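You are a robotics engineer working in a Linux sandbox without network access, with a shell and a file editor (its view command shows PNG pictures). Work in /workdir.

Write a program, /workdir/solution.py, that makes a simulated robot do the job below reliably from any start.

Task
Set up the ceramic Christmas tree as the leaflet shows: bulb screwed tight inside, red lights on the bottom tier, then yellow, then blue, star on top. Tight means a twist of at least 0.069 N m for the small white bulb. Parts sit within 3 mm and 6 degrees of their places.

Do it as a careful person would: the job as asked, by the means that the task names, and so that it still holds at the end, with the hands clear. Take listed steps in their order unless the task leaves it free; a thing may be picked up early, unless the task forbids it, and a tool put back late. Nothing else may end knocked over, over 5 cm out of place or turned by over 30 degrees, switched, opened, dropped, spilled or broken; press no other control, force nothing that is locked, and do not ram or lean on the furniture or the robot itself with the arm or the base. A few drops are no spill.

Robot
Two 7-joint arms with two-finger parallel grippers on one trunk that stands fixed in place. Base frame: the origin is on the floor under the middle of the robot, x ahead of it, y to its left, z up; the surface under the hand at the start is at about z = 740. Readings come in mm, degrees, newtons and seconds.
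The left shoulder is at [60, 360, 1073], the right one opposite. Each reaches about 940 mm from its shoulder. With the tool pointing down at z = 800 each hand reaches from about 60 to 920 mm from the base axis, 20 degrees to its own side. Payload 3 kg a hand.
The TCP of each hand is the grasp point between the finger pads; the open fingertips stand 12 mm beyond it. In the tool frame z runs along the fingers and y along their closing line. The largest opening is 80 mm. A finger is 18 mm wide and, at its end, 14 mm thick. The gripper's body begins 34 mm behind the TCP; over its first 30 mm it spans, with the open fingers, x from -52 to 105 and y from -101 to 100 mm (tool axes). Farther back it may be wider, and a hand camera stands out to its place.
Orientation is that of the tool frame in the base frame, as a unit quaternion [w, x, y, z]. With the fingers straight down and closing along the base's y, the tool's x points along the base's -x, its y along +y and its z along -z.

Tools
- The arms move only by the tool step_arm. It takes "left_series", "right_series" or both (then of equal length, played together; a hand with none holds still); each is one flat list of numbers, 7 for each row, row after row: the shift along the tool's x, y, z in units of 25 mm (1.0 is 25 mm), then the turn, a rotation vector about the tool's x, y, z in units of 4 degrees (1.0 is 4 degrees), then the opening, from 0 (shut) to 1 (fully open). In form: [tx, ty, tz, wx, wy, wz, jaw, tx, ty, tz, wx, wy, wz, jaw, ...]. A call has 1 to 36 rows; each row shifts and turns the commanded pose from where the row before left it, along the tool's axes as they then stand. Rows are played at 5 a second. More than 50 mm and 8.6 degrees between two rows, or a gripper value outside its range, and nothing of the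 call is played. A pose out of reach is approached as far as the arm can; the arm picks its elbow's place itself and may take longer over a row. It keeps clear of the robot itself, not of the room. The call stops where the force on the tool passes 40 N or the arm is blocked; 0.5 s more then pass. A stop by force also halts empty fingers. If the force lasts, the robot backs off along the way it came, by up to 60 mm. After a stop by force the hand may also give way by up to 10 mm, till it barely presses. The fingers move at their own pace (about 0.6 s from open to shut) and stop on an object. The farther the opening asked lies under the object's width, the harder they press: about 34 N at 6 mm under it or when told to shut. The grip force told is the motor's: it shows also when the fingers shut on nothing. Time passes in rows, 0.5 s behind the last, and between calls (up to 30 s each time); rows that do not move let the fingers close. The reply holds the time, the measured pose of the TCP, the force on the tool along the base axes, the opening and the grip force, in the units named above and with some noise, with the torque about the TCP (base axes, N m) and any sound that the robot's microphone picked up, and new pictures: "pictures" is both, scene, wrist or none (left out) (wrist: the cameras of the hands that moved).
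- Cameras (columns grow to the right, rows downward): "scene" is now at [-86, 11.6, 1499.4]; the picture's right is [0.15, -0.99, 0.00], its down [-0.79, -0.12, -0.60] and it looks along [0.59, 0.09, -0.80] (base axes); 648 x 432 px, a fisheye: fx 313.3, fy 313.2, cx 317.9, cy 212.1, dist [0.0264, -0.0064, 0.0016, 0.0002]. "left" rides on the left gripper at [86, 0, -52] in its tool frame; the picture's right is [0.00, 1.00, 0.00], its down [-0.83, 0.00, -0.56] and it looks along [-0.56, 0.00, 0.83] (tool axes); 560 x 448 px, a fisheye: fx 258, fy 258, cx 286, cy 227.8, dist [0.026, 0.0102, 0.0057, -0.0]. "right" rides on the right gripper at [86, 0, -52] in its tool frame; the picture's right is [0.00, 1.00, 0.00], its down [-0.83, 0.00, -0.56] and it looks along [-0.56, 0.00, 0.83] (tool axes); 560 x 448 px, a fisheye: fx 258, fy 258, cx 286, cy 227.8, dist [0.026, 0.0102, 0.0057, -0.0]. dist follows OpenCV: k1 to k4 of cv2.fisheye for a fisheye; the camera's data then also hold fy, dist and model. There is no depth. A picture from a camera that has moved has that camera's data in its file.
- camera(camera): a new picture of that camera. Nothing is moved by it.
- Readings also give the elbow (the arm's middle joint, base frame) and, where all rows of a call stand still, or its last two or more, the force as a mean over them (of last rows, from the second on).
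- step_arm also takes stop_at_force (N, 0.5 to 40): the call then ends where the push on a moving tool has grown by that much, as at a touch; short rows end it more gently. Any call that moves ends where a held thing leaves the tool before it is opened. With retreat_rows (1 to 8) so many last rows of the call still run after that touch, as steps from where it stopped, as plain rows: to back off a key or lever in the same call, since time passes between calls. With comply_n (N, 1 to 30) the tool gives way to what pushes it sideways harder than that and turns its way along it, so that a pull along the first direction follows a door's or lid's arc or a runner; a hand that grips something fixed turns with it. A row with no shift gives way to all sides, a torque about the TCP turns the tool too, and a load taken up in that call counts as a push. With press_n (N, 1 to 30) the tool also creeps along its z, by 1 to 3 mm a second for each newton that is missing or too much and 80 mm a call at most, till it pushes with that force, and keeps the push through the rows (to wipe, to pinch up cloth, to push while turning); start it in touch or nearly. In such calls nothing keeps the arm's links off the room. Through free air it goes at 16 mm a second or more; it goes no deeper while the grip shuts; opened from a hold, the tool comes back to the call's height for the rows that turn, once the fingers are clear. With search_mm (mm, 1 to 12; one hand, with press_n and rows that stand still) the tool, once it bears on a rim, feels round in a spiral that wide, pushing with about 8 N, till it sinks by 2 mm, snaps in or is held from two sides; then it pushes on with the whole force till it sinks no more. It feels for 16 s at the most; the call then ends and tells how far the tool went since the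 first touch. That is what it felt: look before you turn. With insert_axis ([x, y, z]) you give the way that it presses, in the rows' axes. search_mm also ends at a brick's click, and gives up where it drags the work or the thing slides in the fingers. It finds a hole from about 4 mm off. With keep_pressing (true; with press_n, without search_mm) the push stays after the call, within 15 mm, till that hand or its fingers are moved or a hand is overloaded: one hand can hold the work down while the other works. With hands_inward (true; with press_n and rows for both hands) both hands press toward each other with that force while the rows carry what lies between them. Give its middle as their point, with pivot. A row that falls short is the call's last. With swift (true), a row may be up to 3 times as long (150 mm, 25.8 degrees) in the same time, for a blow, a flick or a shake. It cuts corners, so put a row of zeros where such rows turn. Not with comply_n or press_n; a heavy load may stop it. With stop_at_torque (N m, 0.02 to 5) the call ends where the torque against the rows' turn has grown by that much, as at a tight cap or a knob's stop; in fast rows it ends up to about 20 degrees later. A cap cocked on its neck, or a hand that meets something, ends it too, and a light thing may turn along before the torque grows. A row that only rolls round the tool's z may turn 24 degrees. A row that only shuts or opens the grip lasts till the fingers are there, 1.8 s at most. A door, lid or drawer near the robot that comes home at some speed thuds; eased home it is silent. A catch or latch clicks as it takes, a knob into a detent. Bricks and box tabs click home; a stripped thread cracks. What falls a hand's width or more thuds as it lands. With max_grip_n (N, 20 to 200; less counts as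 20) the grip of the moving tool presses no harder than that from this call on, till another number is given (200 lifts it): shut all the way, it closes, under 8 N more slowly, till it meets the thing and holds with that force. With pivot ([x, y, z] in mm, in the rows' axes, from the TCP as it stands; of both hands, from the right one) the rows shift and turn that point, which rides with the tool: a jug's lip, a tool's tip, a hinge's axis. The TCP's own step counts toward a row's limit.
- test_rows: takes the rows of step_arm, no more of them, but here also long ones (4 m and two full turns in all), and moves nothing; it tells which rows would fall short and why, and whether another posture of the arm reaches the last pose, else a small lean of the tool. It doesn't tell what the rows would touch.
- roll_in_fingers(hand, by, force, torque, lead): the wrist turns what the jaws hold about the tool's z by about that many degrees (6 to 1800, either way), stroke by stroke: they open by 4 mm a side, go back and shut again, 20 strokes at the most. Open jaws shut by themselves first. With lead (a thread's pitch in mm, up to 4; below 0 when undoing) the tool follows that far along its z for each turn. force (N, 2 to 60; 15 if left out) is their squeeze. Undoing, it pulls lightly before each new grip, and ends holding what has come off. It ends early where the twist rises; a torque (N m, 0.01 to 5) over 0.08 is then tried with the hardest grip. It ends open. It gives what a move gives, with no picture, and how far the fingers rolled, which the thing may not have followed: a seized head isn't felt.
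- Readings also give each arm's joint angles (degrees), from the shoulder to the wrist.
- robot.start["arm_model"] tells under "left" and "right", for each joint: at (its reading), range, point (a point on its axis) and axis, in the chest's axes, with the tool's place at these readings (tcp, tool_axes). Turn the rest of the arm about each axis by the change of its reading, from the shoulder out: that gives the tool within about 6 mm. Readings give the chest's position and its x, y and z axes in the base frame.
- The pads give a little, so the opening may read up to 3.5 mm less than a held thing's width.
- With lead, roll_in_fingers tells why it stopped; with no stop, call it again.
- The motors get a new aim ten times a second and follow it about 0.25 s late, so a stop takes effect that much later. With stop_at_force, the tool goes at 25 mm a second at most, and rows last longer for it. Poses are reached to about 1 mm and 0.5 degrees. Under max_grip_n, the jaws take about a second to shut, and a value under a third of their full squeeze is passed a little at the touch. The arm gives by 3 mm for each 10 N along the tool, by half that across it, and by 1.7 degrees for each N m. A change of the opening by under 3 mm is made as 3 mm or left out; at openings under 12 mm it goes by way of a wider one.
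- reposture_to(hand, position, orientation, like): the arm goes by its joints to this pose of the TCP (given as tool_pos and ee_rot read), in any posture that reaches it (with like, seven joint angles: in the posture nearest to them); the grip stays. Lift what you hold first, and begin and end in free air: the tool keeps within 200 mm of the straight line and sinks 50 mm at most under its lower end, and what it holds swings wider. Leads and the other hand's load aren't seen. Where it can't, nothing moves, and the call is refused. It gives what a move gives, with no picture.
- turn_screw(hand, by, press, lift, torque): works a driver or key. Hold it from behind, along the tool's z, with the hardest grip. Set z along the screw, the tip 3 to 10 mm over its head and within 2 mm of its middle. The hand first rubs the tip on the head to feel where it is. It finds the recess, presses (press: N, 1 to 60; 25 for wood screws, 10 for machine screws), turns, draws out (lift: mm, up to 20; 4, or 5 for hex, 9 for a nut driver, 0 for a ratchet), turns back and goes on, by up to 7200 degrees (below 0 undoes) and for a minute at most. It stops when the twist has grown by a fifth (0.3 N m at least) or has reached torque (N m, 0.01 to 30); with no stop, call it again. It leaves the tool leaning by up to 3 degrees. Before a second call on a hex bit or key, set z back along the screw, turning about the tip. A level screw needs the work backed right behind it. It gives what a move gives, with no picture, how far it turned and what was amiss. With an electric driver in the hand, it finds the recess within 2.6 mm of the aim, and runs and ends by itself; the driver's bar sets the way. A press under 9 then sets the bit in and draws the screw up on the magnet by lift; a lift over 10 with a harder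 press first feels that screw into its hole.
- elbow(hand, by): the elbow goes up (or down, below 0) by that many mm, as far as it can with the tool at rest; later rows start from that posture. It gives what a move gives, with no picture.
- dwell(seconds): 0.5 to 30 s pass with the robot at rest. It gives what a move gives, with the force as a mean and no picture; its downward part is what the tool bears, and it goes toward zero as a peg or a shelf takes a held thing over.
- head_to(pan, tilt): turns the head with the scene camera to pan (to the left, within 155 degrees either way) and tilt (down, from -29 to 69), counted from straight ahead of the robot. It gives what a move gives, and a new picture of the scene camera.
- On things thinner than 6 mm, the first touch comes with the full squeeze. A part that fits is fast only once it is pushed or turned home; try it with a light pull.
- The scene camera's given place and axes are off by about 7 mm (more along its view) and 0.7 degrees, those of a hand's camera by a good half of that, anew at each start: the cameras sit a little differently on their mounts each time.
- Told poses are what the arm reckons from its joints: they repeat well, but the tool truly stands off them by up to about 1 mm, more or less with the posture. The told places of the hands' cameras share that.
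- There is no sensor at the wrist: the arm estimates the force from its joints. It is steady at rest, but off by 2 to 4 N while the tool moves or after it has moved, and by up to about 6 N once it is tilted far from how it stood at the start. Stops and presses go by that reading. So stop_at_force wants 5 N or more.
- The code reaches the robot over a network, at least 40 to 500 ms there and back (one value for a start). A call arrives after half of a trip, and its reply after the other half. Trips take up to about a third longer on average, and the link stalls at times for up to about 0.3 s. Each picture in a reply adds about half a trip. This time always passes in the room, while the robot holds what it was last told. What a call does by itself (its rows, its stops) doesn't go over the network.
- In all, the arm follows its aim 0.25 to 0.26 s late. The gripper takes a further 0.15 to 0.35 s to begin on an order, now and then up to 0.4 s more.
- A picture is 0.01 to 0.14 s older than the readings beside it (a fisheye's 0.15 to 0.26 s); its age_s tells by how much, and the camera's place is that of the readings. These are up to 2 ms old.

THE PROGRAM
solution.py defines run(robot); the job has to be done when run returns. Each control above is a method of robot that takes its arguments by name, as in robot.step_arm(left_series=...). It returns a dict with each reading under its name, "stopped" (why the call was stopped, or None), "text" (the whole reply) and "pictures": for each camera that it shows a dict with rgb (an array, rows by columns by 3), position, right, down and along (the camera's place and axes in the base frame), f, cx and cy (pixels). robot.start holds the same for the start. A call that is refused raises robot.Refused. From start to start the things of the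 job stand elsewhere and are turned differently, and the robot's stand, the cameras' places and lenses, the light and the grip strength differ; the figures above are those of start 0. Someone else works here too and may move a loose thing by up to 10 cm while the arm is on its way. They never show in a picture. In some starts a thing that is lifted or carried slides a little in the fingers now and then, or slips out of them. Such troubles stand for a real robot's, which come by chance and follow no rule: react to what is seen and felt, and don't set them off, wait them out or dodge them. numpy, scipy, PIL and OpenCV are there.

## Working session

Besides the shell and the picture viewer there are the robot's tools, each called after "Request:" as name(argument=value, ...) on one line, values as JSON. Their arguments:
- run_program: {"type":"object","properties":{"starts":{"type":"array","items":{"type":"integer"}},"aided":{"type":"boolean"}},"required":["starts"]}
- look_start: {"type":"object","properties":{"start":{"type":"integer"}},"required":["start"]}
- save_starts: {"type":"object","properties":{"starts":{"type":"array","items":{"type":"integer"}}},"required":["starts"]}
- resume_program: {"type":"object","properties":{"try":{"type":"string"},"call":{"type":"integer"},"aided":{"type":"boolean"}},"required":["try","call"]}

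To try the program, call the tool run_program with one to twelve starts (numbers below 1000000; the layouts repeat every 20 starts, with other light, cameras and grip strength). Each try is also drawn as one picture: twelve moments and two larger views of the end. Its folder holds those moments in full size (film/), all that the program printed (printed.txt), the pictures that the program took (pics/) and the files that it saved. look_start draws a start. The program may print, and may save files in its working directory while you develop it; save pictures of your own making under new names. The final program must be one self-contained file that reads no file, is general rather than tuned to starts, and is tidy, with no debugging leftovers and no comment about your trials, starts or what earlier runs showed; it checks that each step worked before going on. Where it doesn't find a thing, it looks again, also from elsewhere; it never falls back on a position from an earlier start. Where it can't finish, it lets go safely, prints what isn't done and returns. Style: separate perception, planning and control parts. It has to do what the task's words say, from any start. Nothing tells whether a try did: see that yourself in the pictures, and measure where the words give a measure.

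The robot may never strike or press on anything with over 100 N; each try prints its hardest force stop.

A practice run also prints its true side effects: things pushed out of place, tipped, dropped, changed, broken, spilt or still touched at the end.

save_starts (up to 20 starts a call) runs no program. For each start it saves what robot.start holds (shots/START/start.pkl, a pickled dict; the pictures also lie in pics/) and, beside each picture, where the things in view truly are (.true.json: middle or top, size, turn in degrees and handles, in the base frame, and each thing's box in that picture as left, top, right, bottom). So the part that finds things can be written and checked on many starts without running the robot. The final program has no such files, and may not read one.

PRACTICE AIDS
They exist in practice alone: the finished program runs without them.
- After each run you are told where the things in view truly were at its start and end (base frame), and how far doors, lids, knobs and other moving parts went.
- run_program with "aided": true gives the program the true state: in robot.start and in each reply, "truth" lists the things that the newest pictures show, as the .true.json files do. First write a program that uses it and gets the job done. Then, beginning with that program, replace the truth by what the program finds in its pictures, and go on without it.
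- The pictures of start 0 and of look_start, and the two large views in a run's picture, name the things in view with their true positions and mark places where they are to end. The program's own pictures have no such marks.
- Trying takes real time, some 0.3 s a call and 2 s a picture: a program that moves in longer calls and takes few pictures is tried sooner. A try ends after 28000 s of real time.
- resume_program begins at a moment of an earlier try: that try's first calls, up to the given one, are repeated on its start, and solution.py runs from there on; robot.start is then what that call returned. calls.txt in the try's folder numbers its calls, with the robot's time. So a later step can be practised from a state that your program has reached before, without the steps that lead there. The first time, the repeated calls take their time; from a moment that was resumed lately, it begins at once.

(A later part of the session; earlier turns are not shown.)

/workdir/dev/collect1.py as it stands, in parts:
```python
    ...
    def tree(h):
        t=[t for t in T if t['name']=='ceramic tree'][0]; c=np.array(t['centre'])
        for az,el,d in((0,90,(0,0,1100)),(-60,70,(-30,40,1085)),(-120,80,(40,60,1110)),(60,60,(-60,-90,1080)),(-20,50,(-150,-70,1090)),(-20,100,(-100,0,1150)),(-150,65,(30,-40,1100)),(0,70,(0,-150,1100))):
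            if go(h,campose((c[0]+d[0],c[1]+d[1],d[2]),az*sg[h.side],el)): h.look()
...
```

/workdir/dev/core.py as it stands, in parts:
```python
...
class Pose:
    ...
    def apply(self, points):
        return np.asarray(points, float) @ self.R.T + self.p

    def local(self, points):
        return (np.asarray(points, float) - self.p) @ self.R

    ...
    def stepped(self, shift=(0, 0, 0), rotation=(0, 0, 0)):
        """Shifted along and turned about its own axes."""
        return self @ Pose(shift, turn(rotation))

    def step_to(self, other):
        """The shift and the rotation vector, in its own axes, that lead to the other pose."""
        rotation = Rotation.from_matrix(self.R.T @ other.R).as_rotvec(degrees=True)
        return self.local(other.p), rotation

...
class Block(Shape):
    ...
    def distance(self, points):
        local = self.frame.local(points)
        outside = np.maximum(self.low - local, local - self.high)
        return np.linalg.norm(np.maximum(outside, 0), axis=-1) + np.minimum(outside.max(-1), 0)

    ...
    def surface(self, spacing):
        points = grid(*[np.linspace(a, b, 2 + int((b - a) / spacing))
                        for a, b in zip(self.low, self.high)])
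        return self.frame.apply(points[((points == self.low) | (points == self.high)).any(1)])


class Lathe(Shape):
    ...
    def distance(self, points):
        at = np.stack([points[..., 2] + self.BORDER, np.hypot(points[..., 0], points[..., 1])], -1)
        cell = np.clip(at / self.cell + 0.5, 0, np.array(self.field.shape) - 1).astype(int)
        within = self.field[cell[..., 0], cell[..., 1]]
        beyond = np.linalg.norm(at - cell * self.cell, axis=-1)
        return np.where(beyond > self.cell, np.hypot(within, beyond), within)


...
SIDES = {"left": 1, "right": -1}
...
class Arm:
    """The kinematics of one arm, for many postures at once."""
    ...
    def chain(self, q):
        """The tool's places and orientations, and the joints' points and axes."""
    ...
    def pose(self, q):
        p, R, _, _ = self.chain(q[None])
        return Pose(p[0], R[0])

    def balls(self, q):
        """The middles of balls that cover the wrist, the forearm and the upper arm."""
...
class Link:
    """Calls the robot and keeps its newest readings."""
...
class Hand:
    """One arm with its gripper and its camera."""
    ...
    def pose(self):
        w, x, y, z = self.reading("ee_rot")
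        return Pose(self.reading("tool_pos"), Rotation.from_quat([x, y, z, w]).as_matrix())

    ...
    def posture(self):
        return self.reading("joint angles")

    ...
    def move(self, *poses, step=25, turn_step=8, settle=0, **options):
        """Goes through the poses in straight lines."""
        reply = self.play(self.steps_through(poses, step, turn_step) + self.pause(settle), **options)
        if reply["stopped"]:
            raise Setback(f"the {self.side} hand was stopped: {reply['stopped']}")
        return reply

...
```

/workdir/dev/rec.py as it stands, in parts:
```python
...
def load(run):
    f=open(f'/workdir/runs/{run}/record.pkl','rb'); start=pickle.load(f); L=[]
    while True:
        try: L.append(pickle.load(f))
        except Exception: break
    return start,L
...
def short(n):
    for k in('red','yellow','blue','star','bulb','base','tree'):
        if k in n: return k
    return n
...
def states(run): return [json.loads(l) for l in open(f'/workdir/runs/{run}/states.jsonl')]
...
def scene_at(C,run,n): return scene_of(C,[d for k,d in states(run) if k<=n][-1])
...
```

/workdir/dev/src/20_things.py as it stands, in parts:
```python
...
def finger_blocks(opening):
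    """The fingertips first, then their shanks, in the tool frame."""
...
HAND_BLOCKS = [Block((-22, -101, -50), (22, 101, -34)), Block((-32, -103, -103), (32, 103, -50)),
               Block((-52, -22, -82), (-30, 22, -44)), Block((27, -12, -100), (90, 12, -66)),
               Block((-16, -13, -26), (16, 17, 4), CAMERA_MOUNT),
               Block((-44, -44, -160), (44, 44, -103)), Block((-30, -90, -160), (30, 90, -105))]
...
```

```bash
cd /workdir/dev; cat > calls.py <<'EOF'
from shp0 import *
run=sys.argv[1]; a,b=int(sys.argv[2]),int(sys.argv[3]); key=sys.argv[4] if len(sys.argv)>4 else None
st,L=load(run); ST=states(run); n0=ST[0][0] if ST[0][0]>60 else 0
for c in range(a,b+1):
    tool,k,r,stack=L[c-1-n0]
    if isinstance(r,str): print(c,tool,'REFUSED',r,k); continue
    h=k.get('hand') or ('left' if 'left_series' in k else 'right')
    ex={x:r[x] for x in r if 'sound' in x or 'heard' in x}
    s=f"{c} {r['time']:.1f} {tool[:6]} {h[0]} {'/'.join(stack[2:5])} p{np.round(r[h+'_tool_pos'])} F{np.round(r[h+'_contact_force'],1)} w{r[h+'_grip_width']} q{np.round(r[h+'_joint angles'])} {ex or ''} {(r['stopped'] or '')[:40]}"
    if key and r['pictures']: s+=' '+str([(np.round(t['centre'],1).tolist(),t['tilt'],t['yaw']) for t in r.get('truth',[]) if key in t['name']])
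    print(s)
EOF
python3 calls.py 019_start22 636 657 ceramic;python3 calls.py 019_start22 517 521; python3 calls.py 019_start22 604 613
```

```text
636 1188.0 repost r call/follow/travel p[ 579. -106. 1075.] F[ 0.  -0.4 -1.1] w79.7 q[17. 16.  8. 94.  6. 87. 23.]  
637 1189.7 repost r call/follow/travel p[ 468. -121. 1061.] F[ 1.3 -0.6 -1. ] w79.7 q[ 18.  -4.   9. 122.   8.  76.  24.]  
638 1190.7 step_a r call/play/move p[ 468. -121. 1061.] F[ 0.7  0.8 -2.3] w79.7 q[ 18.  -4.   9. 122.   8.  76.  24.]   [([659.0, 211.0, 876.0], 0, 102.0)]
639 1193.6 repost r call/follow/travel p[ 330. -520. 1150.] F[1.1 0.9 0.2] w79.7 q[-17. -46. -10. 147.  -8.  79. -23.]  
640 1203.0 step_a l call/play/set_opening p[ 330.  519. 1150.] F[0.  1.  1.5] w20.8 q[-17. -46. -10. 147.  -8.  79. -23.]  
641 1205.2 repost l call/follow/travel p[ 534.  361. 1039.] F[-0.2  0.9  0.6] w20.8 q[ 28. -10. -25. 134. -13.  58.  37.]  
642 1207.5 repost l call/follow/travel p[579.  64. 924.] F[0.4 0.7 0.5] w20.8 q[ 77.  25. -44. 120. -21.  39.  98.]  
643 1208.5 repost l call/follow/travel p[579.  64. 875.] F[0.2 0.1 1. ] w20.8 q[ 74.  31. -41. 120. -19.  33. 100.]  
644 1209.8 step_a l call/play/move p[579.  64. 875.] F[0.8 0.1 1.3] w20.8 q[ 74.  31. -41. 121. -19.  32. 100.]   [([659.0, 211.0, 876.0], 0, 102.0)]
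645 1211.5 step_a l call/play/move p[604.  90. 814.] F[0.8 0.4 0.2] w20.8 q[ 68.  40. -38. 118. -17.  25.  98.]   [([659.0, 211.0, 876.0], 0, 102.0)]
646 1212.7 step_a l call/play/move p[610.  95. 802.] F[-0.1 -1.   0.3] w20.8 q[ 66.  42. -37. 117. -16.  24.  98.]  
647 1214.5 step_a l call/play/feel p[620. 105. 776.] F[-1.3  0.3  1.3] w20.8 q[ 63.  45. -35. 116. -16.  21.  97.]  
648 1215.5 step_a l call/play/move p[620. 105. 777.] F[-1.4  0.1  1.2] w20.8 q[ 63.  45. -35. 116. -16.  21.  97.]   [([659.0, 211.0, 876.0], 0, 102.0)]
649 1217.3 step_a l call/play/set_opening p[620. 105. 777.] F[-1.3  0.1  1.2] w11.1 q[ 63.  45. -35. 116. -16.  21.  97.]  
650 1218.7 step_a l call/play/move p[620. 105. 797.] F[ 0.2 -0.2 -0.1] w11.1 q[ 64.  42. -36. 116. -16.  24.  96.]  
651 1219.8 step_a l call/play/move p[620. 106. 826.] F[-0.5 -0.2  0.6] w11.1 q[ 66.  39. -38. 118. -17.  26.  96.]  
652 1221.2 repost l call/follow/travel p[620. 106. 926.] F[-0.2 -0.2  0.2] w11.1 q[ 70.  26. -43. 119. -20.  36.  93.]  
653 1224.8 repost l call/follow/travel p[692. 145. 933.] F[-0.2  1.   1.2] w11.1 q[ 34.  37. -14.  86.  -7.  70. -25.]  
654 1228.9 repost l call/follow/travel p[ 725.  232. 1025.] F[1.7 2.9 3.5] w11.1 q[  -1.   48.   13.   52.    8.  104. -143.]  
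655 1230.2 step_a l call/play/move p[ 725.  232. 1023.] F[2.  2.6 1.6] w11.1 q[  -1.   49.   13.   52.    8.  105. -144.]   [([687.0, 216.0, 880.0], 9, 97.0)]
656 1231.9 step_a l call/play/move p[717. 230. 966.] F[1.7 0.4 0.9] w11.1 q[  -2.   47.   13.   64.    8.   95. -145.]   [([687.0, 216.0, 880.0], 9, 97.0)]
657 1234.7 repost l call/follow/travel p[ 571.  432. 1143.] F[1.4 1.4 1.2] w11.1 q[ -8.   0.  -0. 106.   0.  87. -84.]  
517 975.5 step_a r call/play/set_opening p[739. 108. 775.] F[ 1.8  0.9 -1.4] w11.1 q[ 26.  74.  13.  47.   7.  49. -66.]  
518 976.9 step_a r call/play/move p[740. 108. 795.] F[ 1.4 -0.2 -1. ] w11.1 q[ 25.  72.  13.  48.   6.  51. -66.]  
519 978.0 step_a r call/play/move p[739. 108. 825.] F[0.9 1.  0.2] w11.1 q[ 25.  68.  13.  52.   6.  50. -65.]  
520 979.8 repost r call/follow/travel p[ 738.  108. 1075.] F[ 2.2 -0.1 -0.5] w11.1 q[ 27.  61.  13.  27.   5.  81. -58.]  
521 reposture_to REFUSED it found no way there; nothing moved {'hand': 'right', 'position': [587.8369600712563, 249.91477471081623, 1074.799645681185], 'orientation': [0.17634868327985834, 0.15770780321445224, 0.9711341041663258, -0.030462147590074422], 'like': [55.0872827157445, 60.45894657199678, -4.027529696924276, 26.64273069013613, -16.12978902728656, 86.6419855768486, 71.79923358968068]}
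604 1137.2 step_a l call/play/move p[625. 246. 915.] F[ 2.  -1.8  1.6] w10.9 q[ 35.  15. -24. 130.  67.  25. -95.]  
605 1139.1 step_a l call/play/move p[ 609.  265. 1024.] F[ 2.4 -0.8  0.4] w10.9 q[ 36.  -3. -28. 135.  39.  30. -73.]  
606 1141.8 repost l call/follow/travel p[ 400.   -0. 1060.] F[4.2 0.1 2. ] w10.9 q[ 28. -17.  12. 146.  69.  39. -11.]  
607 1144.3 repost r call/follow/travel p[ 434. -281. 1122.] F[ 1.   1.9 -1. ] w21.1 q[  6. -36.  -4. 149.  26.  62. -60.]  
608 1146.0 repost r call/follow/travel p[ 399.  -64. 1088.] F[ 3.4  1.6 -1.7] w21.1 q[ 29. -26.   3. 151.  60.  46. -98.]  
609 1147.0 step_a l call/play/move p[ 400.   -0. 1060.] F[ 5.1 -1.1  2.9] w10.9 q[ 28. -17.  12. 146.  69.  39. -11.]  
610 1148.2 step_a r call/play/move p[ 400.  -64. 1088.] F[ 3.8  2.3 -0.4] w21.1 q[ 29. -26.   3. 150.  60.  46. -98.]  
611 1150.0 repost r call/follow/travel p[ 435. -282. 1123.] F[2.1 1.3 0.8] w21.1 q[  6. -36.  -4. 149.  26.  62. -61.]  
612 1151.7 repost r call/follow/travel p[ 329. -520. 1150.] F[ 1.   0.4 -3.2] w21.1 q[-17. -46. -10. 147.  -8.  79. -23.]  
613 1153.8 repost l call/follow/travel p[ 400.   -1. 1061.] F[ 3.8 -0.5  1.8] w0.0 q[ 26. -12.  12. 137.  46.  54. -13.] {'heard': 'thud'} stopped (left hand): the held thing left
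```

```bash
cd /workdir/runs; grep -v -E "confirm|refine|refind|follow|grasp|INSERT" 019_start20/log.txt | cut -c1-110 | awk '{$1=$1};1' | awk '!(/feel short/ && $5 ~ /,-?[01]\.[0-9]\)$/)' | head -150
```

```text
11 18 mount (-1.08,-0.49,-5.18,-0.05,0.02,0.47) q0.95
19 31 mount (-1.69,-1.33,-5.03,0.05,-0.20,-0.11) q0.99
20 35 SURVEY
44 72 tray (589.3,28.7,749.2) tree (492.3,220.8,748.5) base (551.2,-7.7,749.3) loose 14 filled 0
44 72 TAKE bulb right g0 (674,196,760) t89 s-0.4
67 132 accepted None q0.69
67 132 SCREW
76 207 roll 1000.0 7
77 230 stopped: the twist at the wrist rose to the torque asked for
77 230 roll 64.0 3
80 236 feel short (0.2,0.6,6.0) dF(0.2,-0.2,-0.8)
81 237 TAKE yellow left g2 (716,0,766) t0 s-0.2
94 262 ASIDE
101 275 CARRY tree left (492,221,749) (552,-9,783) turn-40
113 305 tree in hand (-0.9,-1.0,0.6,-0.7,0.6,-0.7) q0.88
115 309 feel short (0.3,-0.0,5.2) dF(1.4,0.9,0.2)
118 315 TAKE red right g1 (664,-103,766) t0 s-2.7
141 354 accepted 1 q1.00
141 354 TAKE red right g0 (641,-396,757) t0 s-0.3
163 387 accepted 0 q0.95
163 387 TAKE red right g7 (716,-136,766) t0 s-1.0
186 427 accepted 3 q1.00
186 427 TAKE red left g0 (433,-303,758) t0 s-0.8
213 475 accepted 2 q1.00
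213 475 TAKE red left g7 (475,-183,767) t0 s-0.7
236 511 accepted 4 q1.00
236 511 TAKE yellow left g7 (494,-134,766) t0 s-2.3
258 547 accepted 5 q1.00
258 547 TAKE yellow right g1 (551,-321,766) t0 s-1.5
276 580 feel short (0.3,-0.8,6.8) dF(-1.8,-0.9,1.2)
278 583 STATION
293 614 hold change (-1.8,-0.2,-0.1,-0.1,-0.9,-0.0) q0.81
304 633 accepted 8 q0.84
304 633 TAKE yellow left g0 (497,-397,757) t0 s-1.3
312 649 TAKE yellow right g4 (500,-398,755) t90 s-0.3
320 666 TAKE yellow left g0 (498,-397,757) t0 s-1.4
328 681 TAKE yellow right g4 (500,-399,755) t89 s-0.3
336 697 TAKE yellow left g0 (497,-395,756) t0 s-1.3
344 713 TAKE yellow right g4 (500,-399,755) t89 s-0.3
352 728 TAKE yellow left g0 (497,-396,756) t0 s-1.3
360 745 TAKE yellow right g4 (500,-399,755) t90 s-0.3
368 760 TAKE yellow left g0 (498,-397,757) t0 s-1.4
376 777 TAKE yellow right g4 (500,-399,755) t89 s-0.3
384 792 TAKE yellow left g0 (498,-397,757) t0 s-1.4
392 807 TAKE yellow right g4 (500,-399,755) t89 s-0.3
400 822 TAKE yellow left g0 (497,-395,756) t0 s-1.3
408 838 TAKE yellow right g4 (500,-399,755) t90 s-0.3
416 853 TAKE yellow left g0 (497,-396,756) t0 s-1.3
424 870 TAKE yellow right g4 (502,-402,755) t91 s-2.1
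433 888 TAKE yellow left g0 (385,-210,757) t0 s-1.0
460 935 accepted 7 q0.89
460 935 TAKE yellow right g0 (497,-397,757) t0 s-0.3
489 987 accepted 6 q0.90
489 987 TAKE blue left g0 (454,-141,758) t0 s-1.3
514 1032 feel short (0.9,-0.3,6.2) dF(2.9,0.3,-0.5)
516 1035 STATION
531 1065 hold change (-1.1,0.1,0.3,-0.1,-0.1,0.0) q0.93
537 1076 feel short (-0.0,0.3,6.7) dF(-0.4,-1.6,1.1)
539 1080 STATION
554 1109 hold change (0.4,-0.0,0.3,-0.3,-0.6,-0.0) q0.90
560 1120 feel short (0.2,-0.5,6.8) dF(-0.8,0.1,1.4)
562 1123 STATION
578 1154 hold change (-0.1,0.2,0.2,0.0,0.8,-0.0) q0.94
584 1165 feel short (0.8,-0.4,6.7) dF(-1.0,-1.3,0.4)
586 1168 STATION
601 1198 hold change (-0.5,0.1,0.3,-0.0,-0.2,-0.0) q0.91
601 1198 !! the blue part doesn't go in q0.85
603 1204 SURVEY
626 1241 tray (589.3,28.7,749.2) tree (553.3,-9.2,782.3) base (553.2,-9.3,748.3) loose 3 filled 9
637 1264 accepted 10 q0.89
637 1264 TAKE blue left g0 (486,-228,766) t0 s-0.8
660 1304 accepted 9 q0.76
660 1304 TAKE blue right g2 (700,-49,766) t0 s-3.8
674 1331 ASIDE
682 1345 TAKE blue right g0 (624,252,766) t0 s-0.7
698 1370 feel short (0.0,-0.1,5.3) dF(-0.3,1.2,-0.1)
700 1373 STATION
715 1403 hold change (-1.7,-0.3,0.1,-0.3,1.9,-0.0) q0.79
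721 1419 feel short (0.0,0.1,6.6) dF(0.4,1.3,-0.4)
723 1422 STATION
738 1451 hold change (-0.2,-0.1,-0.1,-0.1,0.4,-0.0) q0.83
744 1467 feel short (0.2,0.1,5.7) dF(3.3,2.0,0.8)
746 1470 STATION
761 1500 hold change (0.1,-0.2,-0.1,-0.2,-0.6,-0.0) q0.74
767 1516 feel short (-0.6,0.7,4.9) dF(0.7,-1.2,0.2)
769 1518 STATION
784 1549 hold change (-0.3,-0.2,-0.1,-0.1,0.5,-0.0) q0.77
784 1549 !! the blue part doesn't go in q0.76
786 1555 SURVEY
809 1595 tray (589.3,28.7,749.2) tree (553.1,-9.9,782.3) base (553.1,-9.9,748.3) loose 1 filled 11
821 1619 accepted 11 q0.94
821 1619 TAKE star right g2 (641,-332,773) t1 s-1.1
845 1658 accepted 12 q0.94
847 1662 SURVEY
871 1703 tray (589.3,28.7,749.2) tree (551.7,-11.8,783.2) base (551.7,-11.8,749.2) loose 0 filled 13
```

```bash
cd /workdir/dev; ls /workdir/runs/019_start22 /workdir/runs/019_start22/film; sed -n 650,657p /workdir/runs/019_start22/calls.txt | cut -c1-300; cat > t_a.py <<'EOF'
from shp0 import *
run='019_start22'; st,L=load(run); S=scene_at(C,run,650); arm=Arm(st,'left')
Q=[np.array(L[c-1][2]['left_joint angles']) for c in (651,652,653,654)]
print([np.round(L[c-1][1]['like']) for c in (652,653,654)])
fb=finger_blocks(11)+HAND_BLOCKS
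for a,b in zip(Q,Q[1:]):
    for t in np.linspace(0,1,11):
        q=a+(b-a)*t; P=arm.pose(q)
        g=[S.tree.distance(P.apply(bl.surface(5))).min() for bl in fb]
        # straight cartesian
        sh,ro=arm.pose(a).step_to(arm.pose(b)); P2=arm.pose(a).stepped(sh*t,ro*t)
        g2=[S.tree.distance(P2.apply(bl.surface(5))).min() for bl in fb]
        print(np.round(P.p),'%.0f'%min(g),np.argmin(g),'| cart %.0f'%min(g2),np.argmin(g2))
    print()
EOF
python3 t_a.py
```

```text
/workdir/runs/019_start22:
calls.txt
film
film.png
log.txt
pics
printed.txt
record.pkl
solution.py
states.jsonl

/workdir/runs/019_start22/film:
00_0s.png
01_38s.png
02_87s.png
03_125s.png
04_241s.png
05_337s.png
06_467s.png
07_643s.png
08_883s.png
09_1032s.png
10_1207s.png
11_1356s.png
650 1219.8 s step_arm
651 1221.2 s reposture_to
652 1224.8 s reposture_to
653 1228.9 s reposture_to
654 1230.2 s step_arm
655 1231.9 s step_arm
656 1234.7 s reposture_to
657 1237.0 s reposture_to
[array([ 70.,  26., -43., 119., -20.,  36.,  93.]), array([ 35.,  37., -16.,  86.,  -6.,  70., -25.]), array([  -0.,   48.,   12.,   53.,    9.,  105., -144.])]
[620. 106. 826.] 23 1 | cart 23 1
[620. 105. 837.] 24 1 | cart 24 1
[621. 104. 847.] 28 1 | cart 27 1
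[621. 104. 858.] 35 1 | cart 33 1
[622. 104. 868.] 42 1 | cart 40 1
[622. 103. 878.] 47 1 | cart 46 1
[622. 104. 888.] 49 1 | cart 47 1
[622. 104. 898.] 53 1 | cart 51 1
[621. 105. 908.] 58 1 | cart 56 1
[621. 105. 917.] 63 1 | cart 63 1
[620. 106. 927.] 66 1 | cart 66 1

[620. 106. 927.] 66 1 | cart 66 1
[631. 110. 927.] 57 1 | cart 58 1
[640. 113. 927.] 51 1 | cart 50 6
[649. 117. 927.] 36 6 | cart 30 6
[657. 121. 927.] 28 6 | cart 16 6
[664. 125. 927.] 25 6 | cart 13 6
[670. 128. 927.] 23 6 | cart 12 6
[676. 132. 927.] 28 6 | cart 18 6
[682. 136. 928.] 35 1 | cart 32 6
[687. 141. 930.] 37 1 | cart 36 1
[691. 145. 932.] 30 10 | cart 30 10

[691. 145. 932.] 30 10 | cart 30 10
[696. 150. 936.] 30 10 | cart 30 10
[700. 155. 940.] 31 10 | cart 31 0
[704. 160. 946.] 32 0 | cart 24 0
[708. 167. 953.] 28 0 | cart 22 0
[711. 174. 961.] 28 0 | cart 24 0
[715. 183. 971.] 30 0 | cart 29 0
[718. 193. 982.] 34 0 | cart 34 0
[721. 204. 995.] 39 0 | cart 43 0
[ 723.  217. 1009.] 49 0 | cart 50 0
[ 725.  232. 1025.] 61 0 | cart 61 0
```

```bash
cd /workdir/dev; cat > t_rep.py <<'EOF'
from shp0 import *
D=[]
for run in ('019_start22','019_start20'):
    st,L=load(run); arms={h:Arm(st,h) for h in SIDES}
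    for c in range(2,len(L)+1):
        tool,k,r,stack=L[c-1]; p=L[c-2][2]
        if tool!='reposture_to' or isinstance(r,str) or isinstance(p,str): continue
        h=k['hand']; a,b=np.array(p[h+'_joint angles']),np.array(r[h+'_joint angles'])
        P=arms[h].chain(np.linspace(a,b,20))[0]
        D.append((int(run[-2:]),c,r['time']-p['time'],*abs(b-a),np.linalg.norm(np.diff(P,axis=0),axis=1).sum(),abs(b-k['like']).max(), L[c-2][0]=='reposture_to'))
        if c==654 and run[-1]=='2': print(r['text'][:900])
D=np.array(D); D=D[D[:,-1]>0]
m=D[:,3:10].max(1); A=np.c_[np.ones(len(D)),m]
x=np.linalg.lstsq(A,D[:,2],rcond=None)[0]; res=D[:,2]-A@x; print(x,res.std(),len(D))
o=np.argsort(-m)[:25]; print(np.round(np.c_[D[o],res[o]],1))
o=np.argsort(-res)[:12]; print(np.round(np.c_[D[o],res[o]],1))
EOF
python3 t_rep.py
```

```text
time: 1228.9
left_tool_pos: [724.6, 232.5, 1024.7]
left_ee_rot: [0.061, 0.94, 0.223, -0.251]
left_contact_force: [1.7, 2.9, 3.5]
left_ft_torque: [-0.09, 0.17, 0.08]
left_grip_width: 11.1
left_finger_force: 17.4
left_joint angles: [-1.3, 48.1, 13.2, 52.5, 7.8, 104.5, -143.4]
left_elbow: [348.8, 348.0, 1224.0]
right_tool_pos: [330.4, -519.7, 1150.2]
right_ee_rot: [0.003, 0.001, 1.0, 0.0]
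right_contact_force: [0.5, -1.5, -1.4]
right_ft_torque: [0.29, -0.16, 0.12]
right_grip_width: 79.7
right_finger_force: 0.0
right_joint angles: [-17.1, -46.3, -10.2, 147.0, -7.5, 78.7, -22.7]
right_elbow: [-108.9, -323.1, 1350.0]
chest position: [-0.3, -0.1, 1073.0]
chest axes: [[1.0, -0.0002, 0.0003], [0.0002, 1.0, 0.0], [-0.0003, 0.0, 1.0]]
head pan, tilt: [2.3, 37.1]
[1.05660458 0.02525952] 0.5424963710273717 355
[[ 22.  396.    6.3  41.6   3.5  22.1   2.2  10.   29.1 231.  321.3   0.7   1.   -0.6]
 [ 22.  407.    5.5  46.4  33.2  20.9  36.7  24.1  14.5 196.6 376.7   2.5   1.   -0.5]
 [ 22.  423.    5.8  22.9   0.1  21.6   0.7   5.1   5.3 177.7   4.9   0.5   1.    0.3]
 [ 20.  755.    5.9  23.9   0.   22.4   0.8   5.7   5.6 177.2   5.2   1.2   1.    0.4]
 [ 20.  732.    5.9  23.4   0.   22.    0.9   5.8   5.4 177.1   5.3   0.7   1.    0.4]
 [ 22.  564.    5.9  22.3   0.   20.9   0.7   5.4   5.3 177.    4.6   0.4   1.    0.4]
 [ 20.  709.    5.9  23.8   0.1  22.3   0.8   6.    5.8 176.9   5.1   1.3   1.    0.4]
 [ 20.  778.    5.9  23.2   0.   21.9   0.7   6.    5.3 176.9   4.9   1.    1.    0.4]
 [ 20.  548.    5.9  23.    0.2  21.6   0.7   5.7   5.4 176.7   4.9   0.5   1.    0.4]
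 [ 20.  525.    5.9  23.1   0.1  21.6   0.8   5.5   5.6 176.7   5.    0.3   1.    0.4]
 [ 22.  334.    5.9  22.7   0.1  21.5   0.7   5.6   5.1 176.6   4.8   0.4   1.    0.4]
 [ 20.  287.    5.9  23.8   0.1  22.3   0.8   6.1   5.7 176.5   5.1   0.7   1.    0.4]
 [ 20.  572.    5.9  24.7   0.2  23.4   0.7   6.6   5.5 176.4   5.8   0.7   1.    0.4]
 [ 22.  376.    5.9  24.8   0.1  23.5   0.7   6.3   5.5 176.4   5.8   1.2   1.    0.4]
 [ 20.  595.    5.9  23.1   0.1  21.8   0.6   6.5   5.1 176.3   4.9   0.6   1.    0.4]
 [ 20.  762.    4.8  12.2  19.4  10.7  16.2  39.4  10.6 143.9  88.3  16.2   1.    0.1]
 [ 20.  739.    4.8  16.   20.   14.5  16.3  39.2  10.8 143.9  91.8  12.9   1.    0.1]
 [ 20.  717.    4.4  29.7  19.7  28.1  16.4  39.1  11.5 143.8 101.    1.2   1.   -0.3]
 [ 20.  763.    4.4  42.1  18.7  40.3  16.8  39.   12.4 143.6 108.    2.8   1.   -0.3]
 [ 20.  716.    4.8  26.2  20.2  24.8  16.5  38.   11.1 143.   90.5   2.1   1.    0.1]
 [ 20.  740.    4.4  40.7  20.6  39.3  16.8  37.4  11.5 142.7 114.5   1.    1.   -0.3]
 [ 22.  571.    4.5   0.8  34.8   4.3  47.   41.   17.2 132.6 199.9   1.7   1.    0.1]
 [ 22.  572.    4.    4.   34.7   0.1  46.9  39.   17.4 131.4 144.1   0.7   1.   -0.4]
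 [ 22.  486.    3.7  23.5  21.   16.3  34.9  10.   22.9 119.8 119.6   2.8   1.   -0.4]
 [ 22.  654.    4.1  34.9  11.3  27.3  33.4  14.5  34.4 118.4 133.4   1.6   1.    0.1]]
[[ 22.  548.    7.6  31.4  49.4   8.2  46.9   5.6   5.2  49.9 427.9   4.6   1.    5.3]
 [ 20.  627.    7.   16.4  42.   13.3  37.5   8.3   6.4  55.7 304.5   1.2   1.    4.5]
 [ 20.  810.    5.2  39.6  23.5  15.7  11.    1.4   8.   39.3 197.4   1.8   1.    3.1]
 [ 22.  716.    5.3  24.1  29.2   3.6   8.5  27.4  18.8  46.1 289.8   0.7   1.    3.1]
 [ 22.  695.    3.8  17.9  33.6   8.   14.5   6.6   2.4  20.9 217.4   0.2   1.    1.9]
 [ 22.  682.    3.4   5.6  26.2   2.2  17.4   3.5   1.1   7.  110.9   0.5   1.    1.7]
 [ 20.  357.    3.1  41.   48.9   2.8  32.5   0.2  31.2  14.  652.1   1.2   1.    0.8]
 [ 20.   13.    3.   28.   46.4  17.6  18.6  24.1  29.7  37.5 352.8   2.2   1.    0.8]
 [ 22.  524.    2.8  14.7  36.1   7.8  40.3   4.4   0.9  11.8 288.3   0.4   1.    0.7]
 [ 20.  799.    2.6  16.6  32.5   8.4  14.    6.3   1.9  21.3 218.7   0.7   1.    0.7]
 [ 20.  811.    2.8  36.7  22.5  12.5  10.9   2.8   7.9  40.9 217.7   6.6   1.    0.7]
 [ 22.  584.    2.6  23.8  33.2   2.1  32.    2.5   3.1  32.4 266.6   0.4   1.    0.7]]
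```

```bash
cd /workdir/dev; cat > t_a.py <<'EOF'
from shp0 import *
run='019_start22'; st,L=load(run); S=scene_at(C,run,650); arm=Arm(st,'left')
Q=[np.array(L[c-1][2]['left_joint angles']) for c in (651,652,653,654)]
top=S.tree.pose.apply([(0,0,187),(0,0,156)])
for a,b in zip(Q[1:],Q[2:]):
    for t in np.linspace(0,1,11):
        q=a+(b-a)*t; P=arm.pose(q)
        print(np.round(P.p),np.round(P.local(top)).tolist(),'tilt',round(180-P.tilt), np.round(S.tree.distance(arm.balls(q[None])[0])-arm.RADII).min())
    print()
V=at(C,run,[648,655,656],L)
cv2.imwrite('a.png',np.hstack([v.rgb[::-1,::-1] for v in V])[...,::-1])
EOF
python3 t_a.py
```

```text
[620. 106. 927.] [[-109.0, 47.0, 13.0], [-93.0, 47.0, 39.0]] tilt 30 106.0
[631. 110. 927.] [[-90.0, 68.0, 9.0], [-75.0, 64.0, 36.0]] tilt 30 103.0
[640. 113. 927.] [[-68.0, 83.0, 5.0], [-54.0, 77.0, 32.0]] tilt 29 101.0
[649. 117. 927.] [[-44.0, 94.0, 1.0], [-33.0, 84.0, 28.0]] tilt 28 99.0
[657. 121. 927.] [[-19.0, 98.0, -3.0], [-12.0, 86.0, 25.0]] tilt 27 97.0
[664. 125. 927.] [[5.0, 96.0, -6.0], [9.0, 84.0, 22.0]] tilt 25 96.0
[670. 128. 927.] [[27.0, 89.0, -9.0], [28.0, 77.0, 20.0]] tilt 24 95.0
[676. 132. 927.] [[47.0, 77.0, -11.0], [45.0, 66.0, 18.0]] tilt 23 95.0
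[682. 136. 928.] [[63.0, 61.0, -13.0], [58.0, 51.0, 16.0]] tilt 21 96.0
[687. 141. 930.] [[74.0, 41.0, -13.0], [66.0, 34.0, 16.0]] tilt 20 97.0
[691. 145. 932.] [[80.0, 20.0, -13.0], [70.0, 16.0, 17.0]] tilt 19 99.0

[691. 145. 932.] [[80.0, 20.0, -13.0], [70.0, 16.0, 17.0]] tilt 19 99.0
[696. 150. 936.] [[79.0, -2.0, -11.0], [70.0, -2.0, 19.0]] tilt 18 101.0
[700. 155. 940.] [[73.0, -22.0, -8.0], [64.0, -19.0, 22.0]] tilt 17 105.0
[704. 160. 946.] [[61.0, -40.0, -3.0], [54.0, -34.0, 26.0]] tilt 17 109.0
[708. 167. 953.] [[45.0, -52.0, 3.0], [41.0, -44.0, 33.0]] tilt 18 113.0
[711. 174. 961.] [[27.0, -59.0, 11.0], [26.0, -49.0, 41.0]] tilt 19 119.0
[715. 183. 971.] [[7.0, -60.0, 21.0], [10.0, -50.0, 50.0]] tilt 20 125.0
[718. 193. 982.] [[-10.0, -54.0, 34.0], [-4.0, -45.0, 62.0]] tilt 22 133.0
[721. 204. 995.] [[-24.0, -43.0, 48.0], [-14.0, -36.0, 76.0]] tilt 25 141.0
[ 723.  217. 1009.] [[-32.0, -28.0, 64.0], [-19.0, -24.0, 92.0]] tilt 27 152.0
[ 725.  232. 1025.] [[-34.0, -11.0, 82.0], [-18.0, -11.0, 109.0]] tilt 30 163.0
```

View /workdir/dev/a.png

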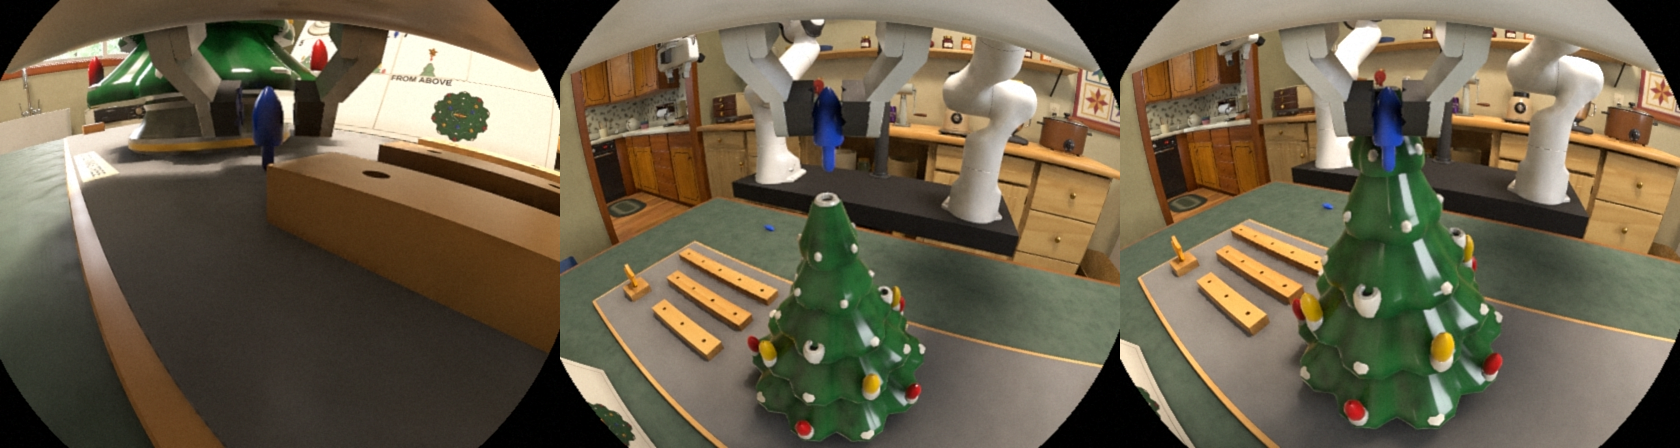

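```bash
cd /workdir/dev; cat > jumps.py <<'EOF'
from shp0 import *
for run in sys.argv[1:]:
    st,L=load(run); known={}
    for c,(tool,k,r,stack) in enumerate(L,1):
        if isinstance(r,str) or not r['pictures']: continue
        tcps=[np.array(r[h+'_tool_pos']) for h in SIDES]
        for t in r.get('truth',[]):
            n=short(t['name']); p=np.array(t['centre']); K=known.setdefault(n,[])
            if not any(np.linalg.norm(p-q)<2.5 for q in K):
                K.append(p)
                if c>45 and min(np.linalg.norm(p-x) for x in tcps)>25: print(run,c,n,p,t['tilt'],t['yaw'],stack[3:6])
    print([ (c,r['heard']) for c,(_,_,r,_) in enumerate(L,1) if not isinstance(r,str) and 'heard' in r])
print(L[43][2]['truth'][0])
EOF
python3 jumps.py 019_start22 019_start20
```

```text
019_start22 52 tree [951. 163. 873.] 0 -92.0 ['play', 'move', 'look']
019_start22 63 bulb [393. 199. 750.] 90 90.0 ['play', 'move', 'look']
019_start22 103 bulb [658. 211. 798.] 0 -97.0 ['play', 'move', 'look']
019_start22 117 red [399. 273. 757.] 0 -104.0 ['play', 'move', 'look']
019_start22 135 blue [501.   3. 757.] 0 5.0 ['play', 'move', 'look']
019_start22 153 blue [411. 109. 757.] 0 35.0 ['play', 'move', 'look']
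019_start22 167 tree [661. 210. 932.] 0 70.0 ['play', 'move', 'look']
019_start22 171 tree [660. 209. 876.] 0 71.0 ['play', 'move', 'look']
019_start22 252 tree [659. 211. 881.] 1 101.0 ['play', 'move', 'look']
019_start22 252 red [668. 293. 808.] 1 -20.0 ['play', 'move', 'look']
019_start22 252 red [699. 137. 809.] 1 -138.0 ['play', 'move', 'look']
019_start22 252 red [601. 150. 809.] 1 68.0 ['play', 'move', 'look']
019_start22 256 red [668. 293. 805.] 0 -19.0 ['play', 'move', 'look']
019_start22 256 red [699. 138. 805.] 0 -137.0 ['play', 'move', 'look']
019_start22 256 red [602. 149. 805.] 0 68.0 ['play', 'move', 'look']
019_start22 305 red [499. -72. 757.] 0 -58.0 ['play', 'move', 'look']
019_start22 408 tree [660. 212. 876.] 0 101.0 ['play', 'move', 'look']
019_start22 436 yellow [499. -73. 757.] 0 119.0 ['play', 'move', 'look']
019_start22 482 yellow [624. 161. 847.] 0 -84.0 ['play', 'move', 'look']
019_start22 504 yellow [708. 177. 847.] 0 -119.0 ['play', 'move', 'look']
019_start22 580 yellow [607. 243. 847.] 0 -154.0 ['play', 'move', 'look']
019_start22 600 red [738. 228. 805.] 0 -117.0 ['play', 'move', 'look']
019_start22 618 blue [407. -94. 746.] 90 172.0 ['play', 'move', 'look']
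019_start22 655 tree [687. 216. 880.] 9 97.0 ['play', 'move', 'look']
019_start22 655 red [689. 295. 805.] 9 -22.0 ['play', 'move', 'look']
019_start22 655 red [756. 224. 797.] 9 -118.0 ['play', 'move', 'look']
019_start22 655 red [710. 139. 806.] 9 -142.0 ['play', 'move', 'look']
019_start22 655 red [602. 254. 820.] 9 142.0 ['play', 'move', 'look']
019_start22 655 red [615. 157. 821.] 9 63.0 ['play', 'move', 'look']
019_start22 655 yellow [634. 252. 858.] 9 -158.0 ['play', 'move', 'look']
019_start22 655 yellow [728. 178. 845.] 9 -124.0 ['play', 'move', 'look']
019_start22 655 yellow [645. 168. 858.] 9 -87.0 ['play', 'move', 'look']
019_start22 655 yellow [717. 262. 844.] 9 97.0 ['play', 'move', 'look']
[(613, 'thud')]
019_start20 48 tree [863.   4. 873.] 0 -88.0 ['play', 'move', 'look']
019_start20 87 base [554.  -9. 770.] 0 -118.0 ['play', 'move', 'look']
019_start20 87 bulb [554.  -9. 798.] 0 -42.0 ['play', 'move', 'look']
019_start20 100 yellow [ 385. -211.  757.] 0 76.0 ['play', 'move', 'look']
019_start20 113 tree [554. -11. 931.] 0 -13.0 ['play', 'move', 'look']
019_start20 117 tree [554. -10. 876.] 0 -13.0 ['play', 'move', 'look']
019_start20 140 red [626. -51. 805.] 0 -174.0 ['play', 'move', 'look']
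019_start20 303 yellow [587. -60. 847.] 0 169.0 ['play', 'move', 'look']
019_start20 459 yellow [503. -42. 847.] 0 -146.0 ['play', 'move', 'look']
019_start20 485 red [534. -90. 805.] 0 37.0 ['play', 'move', 'look']
019_start20 488 yellow [522.  43. 847.] 0 61.0 ['play', 'move', 'look']
019_start20 633 red [472. -14. 805.] 0 132.0 ['play', 'move', 'look']
019_start20 633 red [618.  45. 805.] 0 -89.0 ['play', 'move', 'look']
019_start20 633 yellow [502. -39. 847.] 0 -147.0 ['play', 'move', 'look']
019_start20 636 blue [593.   2. 887.] 0 169.0 ['play', 'move', 'look']
019_start20 681 blue [623. 254. 766.] 0 -55.0 ['play', 'move', 'look']
019_start20 820 blue [525.  18. 887.] 0 -117.0 ['play', 'move', 'look']
019_start20 844 star [554.  -9. 987.] 0 -13.0 ['play', 'move', 'look']
[]
{'name': 'tree base', 'centre': [552.0, -7.0, 770.0], 'size': [124.0, 124.0, 42.0], 'yaw': -117.0, 'tilt': 0, 'foot_top_z': [749.0, 791.0]}
```

```bash
cd /workdir/dev; cat > exp1.py <<'EOF'

import pickle
def run(robot):
    f=open('/workdir/runs/019_start22/record.pkl','rb'); st=pickle.load(f); L=[pickle.load(f) for _ in range(656)]
    def show(tag):
        r=robot.camera(camera='scene'); print(tag,[(t['centre'],t['tilt']) for t in r['truth'] if 'ceramic' in t['name']])
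    show('start')
    for c in (653,654):
        r=robot.reposture_to(**L[c-1][1]); print(r['time'],r['left_tool_pos'],r['left_contact_force']); show(c)
EOF
cat core.py exp1.py > ../solution.py
```

```text
(no output)
```

Request:
resume_program(try="019_start22", call=651, aided=true)

```text
start 22: the program ran to its end; ended at 1227 s after 5 calls; force stops 0; side effects: xt blue0 is still touched; picture: runs/020_start22/film.png
truly, at the start (base frame, mm): tree base middle [659.0, 211.0, 770.0], turned -91.0 degrees; ceramic tree middle [596.0, 430.0, 842.0], turned 71.0 degrees; red peg light middle [659.0, 294.0, 766.0], turned 169.0 degrees; red peg light middle [741.0, 65.0, 766.0], turned -88.0 degrees; red peg light middle [562.0, 98.0, 766.0], turned -178.0 degrees; red peg light middle [796.0, -181.0, 755.0], turned -90.0 degrees; red peg light middle [567.0, -202.0, 766.0], turned 177.0 degrees; yellow peg light middle [739.0, 107.0, 766.0], turned -48.0 degrees; yellow peg light middle [744.0, 274.0, 766.0], turned -57.0 degrees; yellow peg light middle [671.0, 92.0, 766.0], turned -67.0 degrees; yellow peg light middle [759.0, -61.0, 766.0], turned -60.0 degrees; blue peg light middle [622.0, 107.0, 766.0], turned -102.0 degrees; blue peg light middle [817.0, 260.0, 757.0], turned 67.0 degrees; blue peg light middle [765.0, 185.0, 766.0], turned 126.0 degrees; orange star middle [723.0, -150.0, 780.0], turned -91.0 degrees; small white bulb middle [742.0, 559.0, 759.0], turned 45.0 degrees
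truly, at the end (base frame, mm): tree base middle [658.0, 211.0, 770.0], turned -92.0 degrees; ceramic tree middle [687.0, 216.0, 880.0], turned 98.0 degrees; red peg light middle [689.0, 295.0, 805.0], turned -22.0 degrees; red peg light middle [756.0, 225.0, 797.0], turned -118.0 degrees; red peg light middle [710.0, 139.0, 806.0], turned -142.0 degrees; red peg light middle [602.0, 253.0, 820.0], turned 143.0 degrees; red peg light middle [615.0, 156.0, 820.0], turned 64.0 degrees; yellow peg light middle [634.0, 251.0, 858.0], turned -157.0 degrees; yellow peg light middle [728.0, 179.0, 845.0], turned -122.0 degrees; yellow peg light middle [645.0, 167.0, 858.0], turned -87.0 degrees; yellow peg light middle [717.0, 262.0, 844.0], turned 98.0 degrees; blue peg light middle [722.0, 231.0, 1013.0], turned 61.0 degrees; blue peg light middle [411.0, 109.0, 757.0], turned 35.0 degrees; blue peg light middle [395.0, -43.0, 746.0], turned -99.0 degrees; orange star middle [723.0, -150.0, 780.0], turned -91.0 degrees; small white bulb middle [658.0, 211.0, 798.0], turned -97.0 degrees
start [([659.0, 211.0, 876.0], 0)]
1222.2 [692.2, 145.1, 933.2] [0.1, 1.1, 0.7]
653 [([702.0, 211.0, 881.0], 17)]
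1226.5 [725.0, 231.9, 1023.8] [3.2, 1.2, 1.7]
654 [([687.0, 216.0, 880.0], 9)]
```

```bash
cd /workdir/dev; cat > exp1.py <<'EOF'

import pickle
def run(robot):
    f=open('/workdir/runs/019_start22/record.pkl','rb'); st=pickle.load(f); L=[pickle.load(f) for _ in range(656)]
    robot.start.setdefault('arm_model',st['arm_model'])
    hand=Hand(Link(robot),'left'); hand.opening=0
    a=hand.posture; b=np.array(L[652][1]['like'])
    for t in np.linspace(0,1,7)[1:]:
        r=hand.move(hand.arm.pose(a+(b-a)*t),pictures='both',settle=2)
        print(hand.pose.p.round(),hand.posture.round(),[(t['centre'],t['tilt']) for t in r['truth'] if 'ceramic' in t['name']])
EOF
cat core.py exp1.py > ../solution.py
```

```text
(no output)
```

Request:
resume_program(try="019_start22", call=651, aided=true)

```text
start 22: the program ran to its end; ended at 1229 s after 6 calls; force stops 0; side effects: xt blue0 is still touched; picture: runs/021_start22/film.png
truly, at the start (base frame, mm): tree base middle [659.0, 211.0, 770.0], turned -91.0 degrees; ceramic tree middle [596.0, 430.0, 842.0], turned 71.0 degrees; red peg light middle [659.0, 294.0, 766.0], turned 169.0 degrees; red peg light middle [741.0, 65.0, 766.0], turned -88.0 degrees; red peg light middle [562.0, 98.0, 766.0], turned -178.0 degrees; red peg light middle [796.0, -181.0, 755.0], turned -90.0 degrees; red peg light middle [567.0, -202.0, 766.0], turned 177.0 degrees; yellow peg light middle [739.0, 107.0, 766.0], turned -48.0 degrees; yellow peg light middle [744.0, 274.0, 766.0], turned -57.0 degrees; yellow peg light middle [671.0, 92.0, 766.0], turned -67.0 degrees; yellow peg light middle [759.0, -61.0, 766.0], turned -60.0 degrees; blue peg light middle [622.0, 107.0, 766.0], turned -102.0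 degrees; blue peg light middle [817.0, 260.0, 757.0], turned 67.0 degrees; blue peg light middle [765.0, 185.0, 766.0], turned 126.0 degrees; orange star middle [723.0, -150.0, 780.0], turned -91.0 degrees; small white bulb middle [742.0, 559.0, 759.0], turned 45.0 degrees
truly, at the end (base frame, mm): tree base middle [658.0, 211.0, 770.0], turned -92.0 degrees; ceramic tree middle [659.0, 211.0, 876.0], turned 102.0 degrees; red peg light middle [667.0, 293.0, 805.0], turned -19.0 degrees; red peg light middle [739.0, 228.0, 805.0], turned -117.0 degrees; red peg light middle [699.0, 138.0, 805.0], turned -137.0 degrees; red peg light middle [582.0, 244.0, 805.0], turned 148.0 degrees; red peg light middle [601.0, 149.0, 805.0], turned 69.0 degrees; yellow peg light middle [607.0, 243.0, 847.0], turned -154.0 degrees; yellow peg light middle [708.0, 178.0, 847.0], turned -119.0 degrees; yellow peg light middle [624.0, 160.0, 847.0], turned -83.0 degrees; blue peg light middle [689.0, 151.0, 924.0], turned 178.0 degrees; blue peg light middle [411.0, 109.0, 757.0], turned 35.0 degrees; blue peg light middle [395.0, -43.0, 746.0], turned -99.0 degrees; orange star middle [723.0, -150.0, 780.0], turned -91.0 degrees; grey felt board middle [679.0, 211.0, 752.0], turned -91.0 degrees; christmas tree leaflet middle [951.0, 163.0, 873.0], turned -92.0 degrees
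[636. 111. 928.] [ 64.  28. -37. 113. -19.  42.  74.] [([659.0, 211.0, 876.0], 0)]
[652. 118. 927.] [ 57.  30. -32. 108. -17.  48.  55.] [([659.0, 211.0, 876.0], 0)]
[664. 124. 928.] [ 51.  31. -27. 102. -15.  53.  35.] [([659.0, 211.0, 876.0], 0)]
[675. 131. 928.] [ 45.  33. -22.  96. -12.  59.  15.] [([659.0, 211.0, 876.0], 0)]
[684. 137. 929.] [ 39.  35. -18.  91. -10.  65.  -5.] [([659.0, 211.0, 876.0], 0)]
[692. 145. 933.] [ 33.  37. -14.  86.  -8.  70. -25.] [([659.0, 211.0, 876.0], 0)]
```

```bash
ls /workdir/runs/021_start22/pics
```

```text
708_left.json
708_left.png
708_scene.json
708_scene.png
709_left.json
709_left.png
709_scene.json
709_scene.png
710_left.json
710_left.png
710_scene.json
710_scene.png
711_left.json
711_left.png
711_scene.json
711_scene.png
712_left.json
712_left.png
712_scene.json
712_scene.png
713_left.json
713_left.png
713_scene.json
713_scene.png
```

```bash
ls /workdir/runs/020_start22/film /workdir/runs/020_start22/pics; tail -7 /workdir/runs/020_start22/calls.txt
```

```text
/workdir/runs/020_start22/film:
00_0s.png
01_38s.png
02_87s.png
03_125s.png
04_241s.png
05_337s.png
06_518s.png
07_714s.png
08_930s.png
09_1086s.png
10_1219s.png
11_1227s.png

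/workdir/runs/020_start22/pics:
707_scene.json
707_scene.png
709_scene.json
709_scene.png
711_scene.json
711_scene.png
650 1216.8 s step_arm
651 1218.3 s reposture_to
652 1218.5 s camera
653 1222.2 s reposture_to
654 1222.3 s camera
655 1226.5 s reposture_to
656 1226.7 s camera
```

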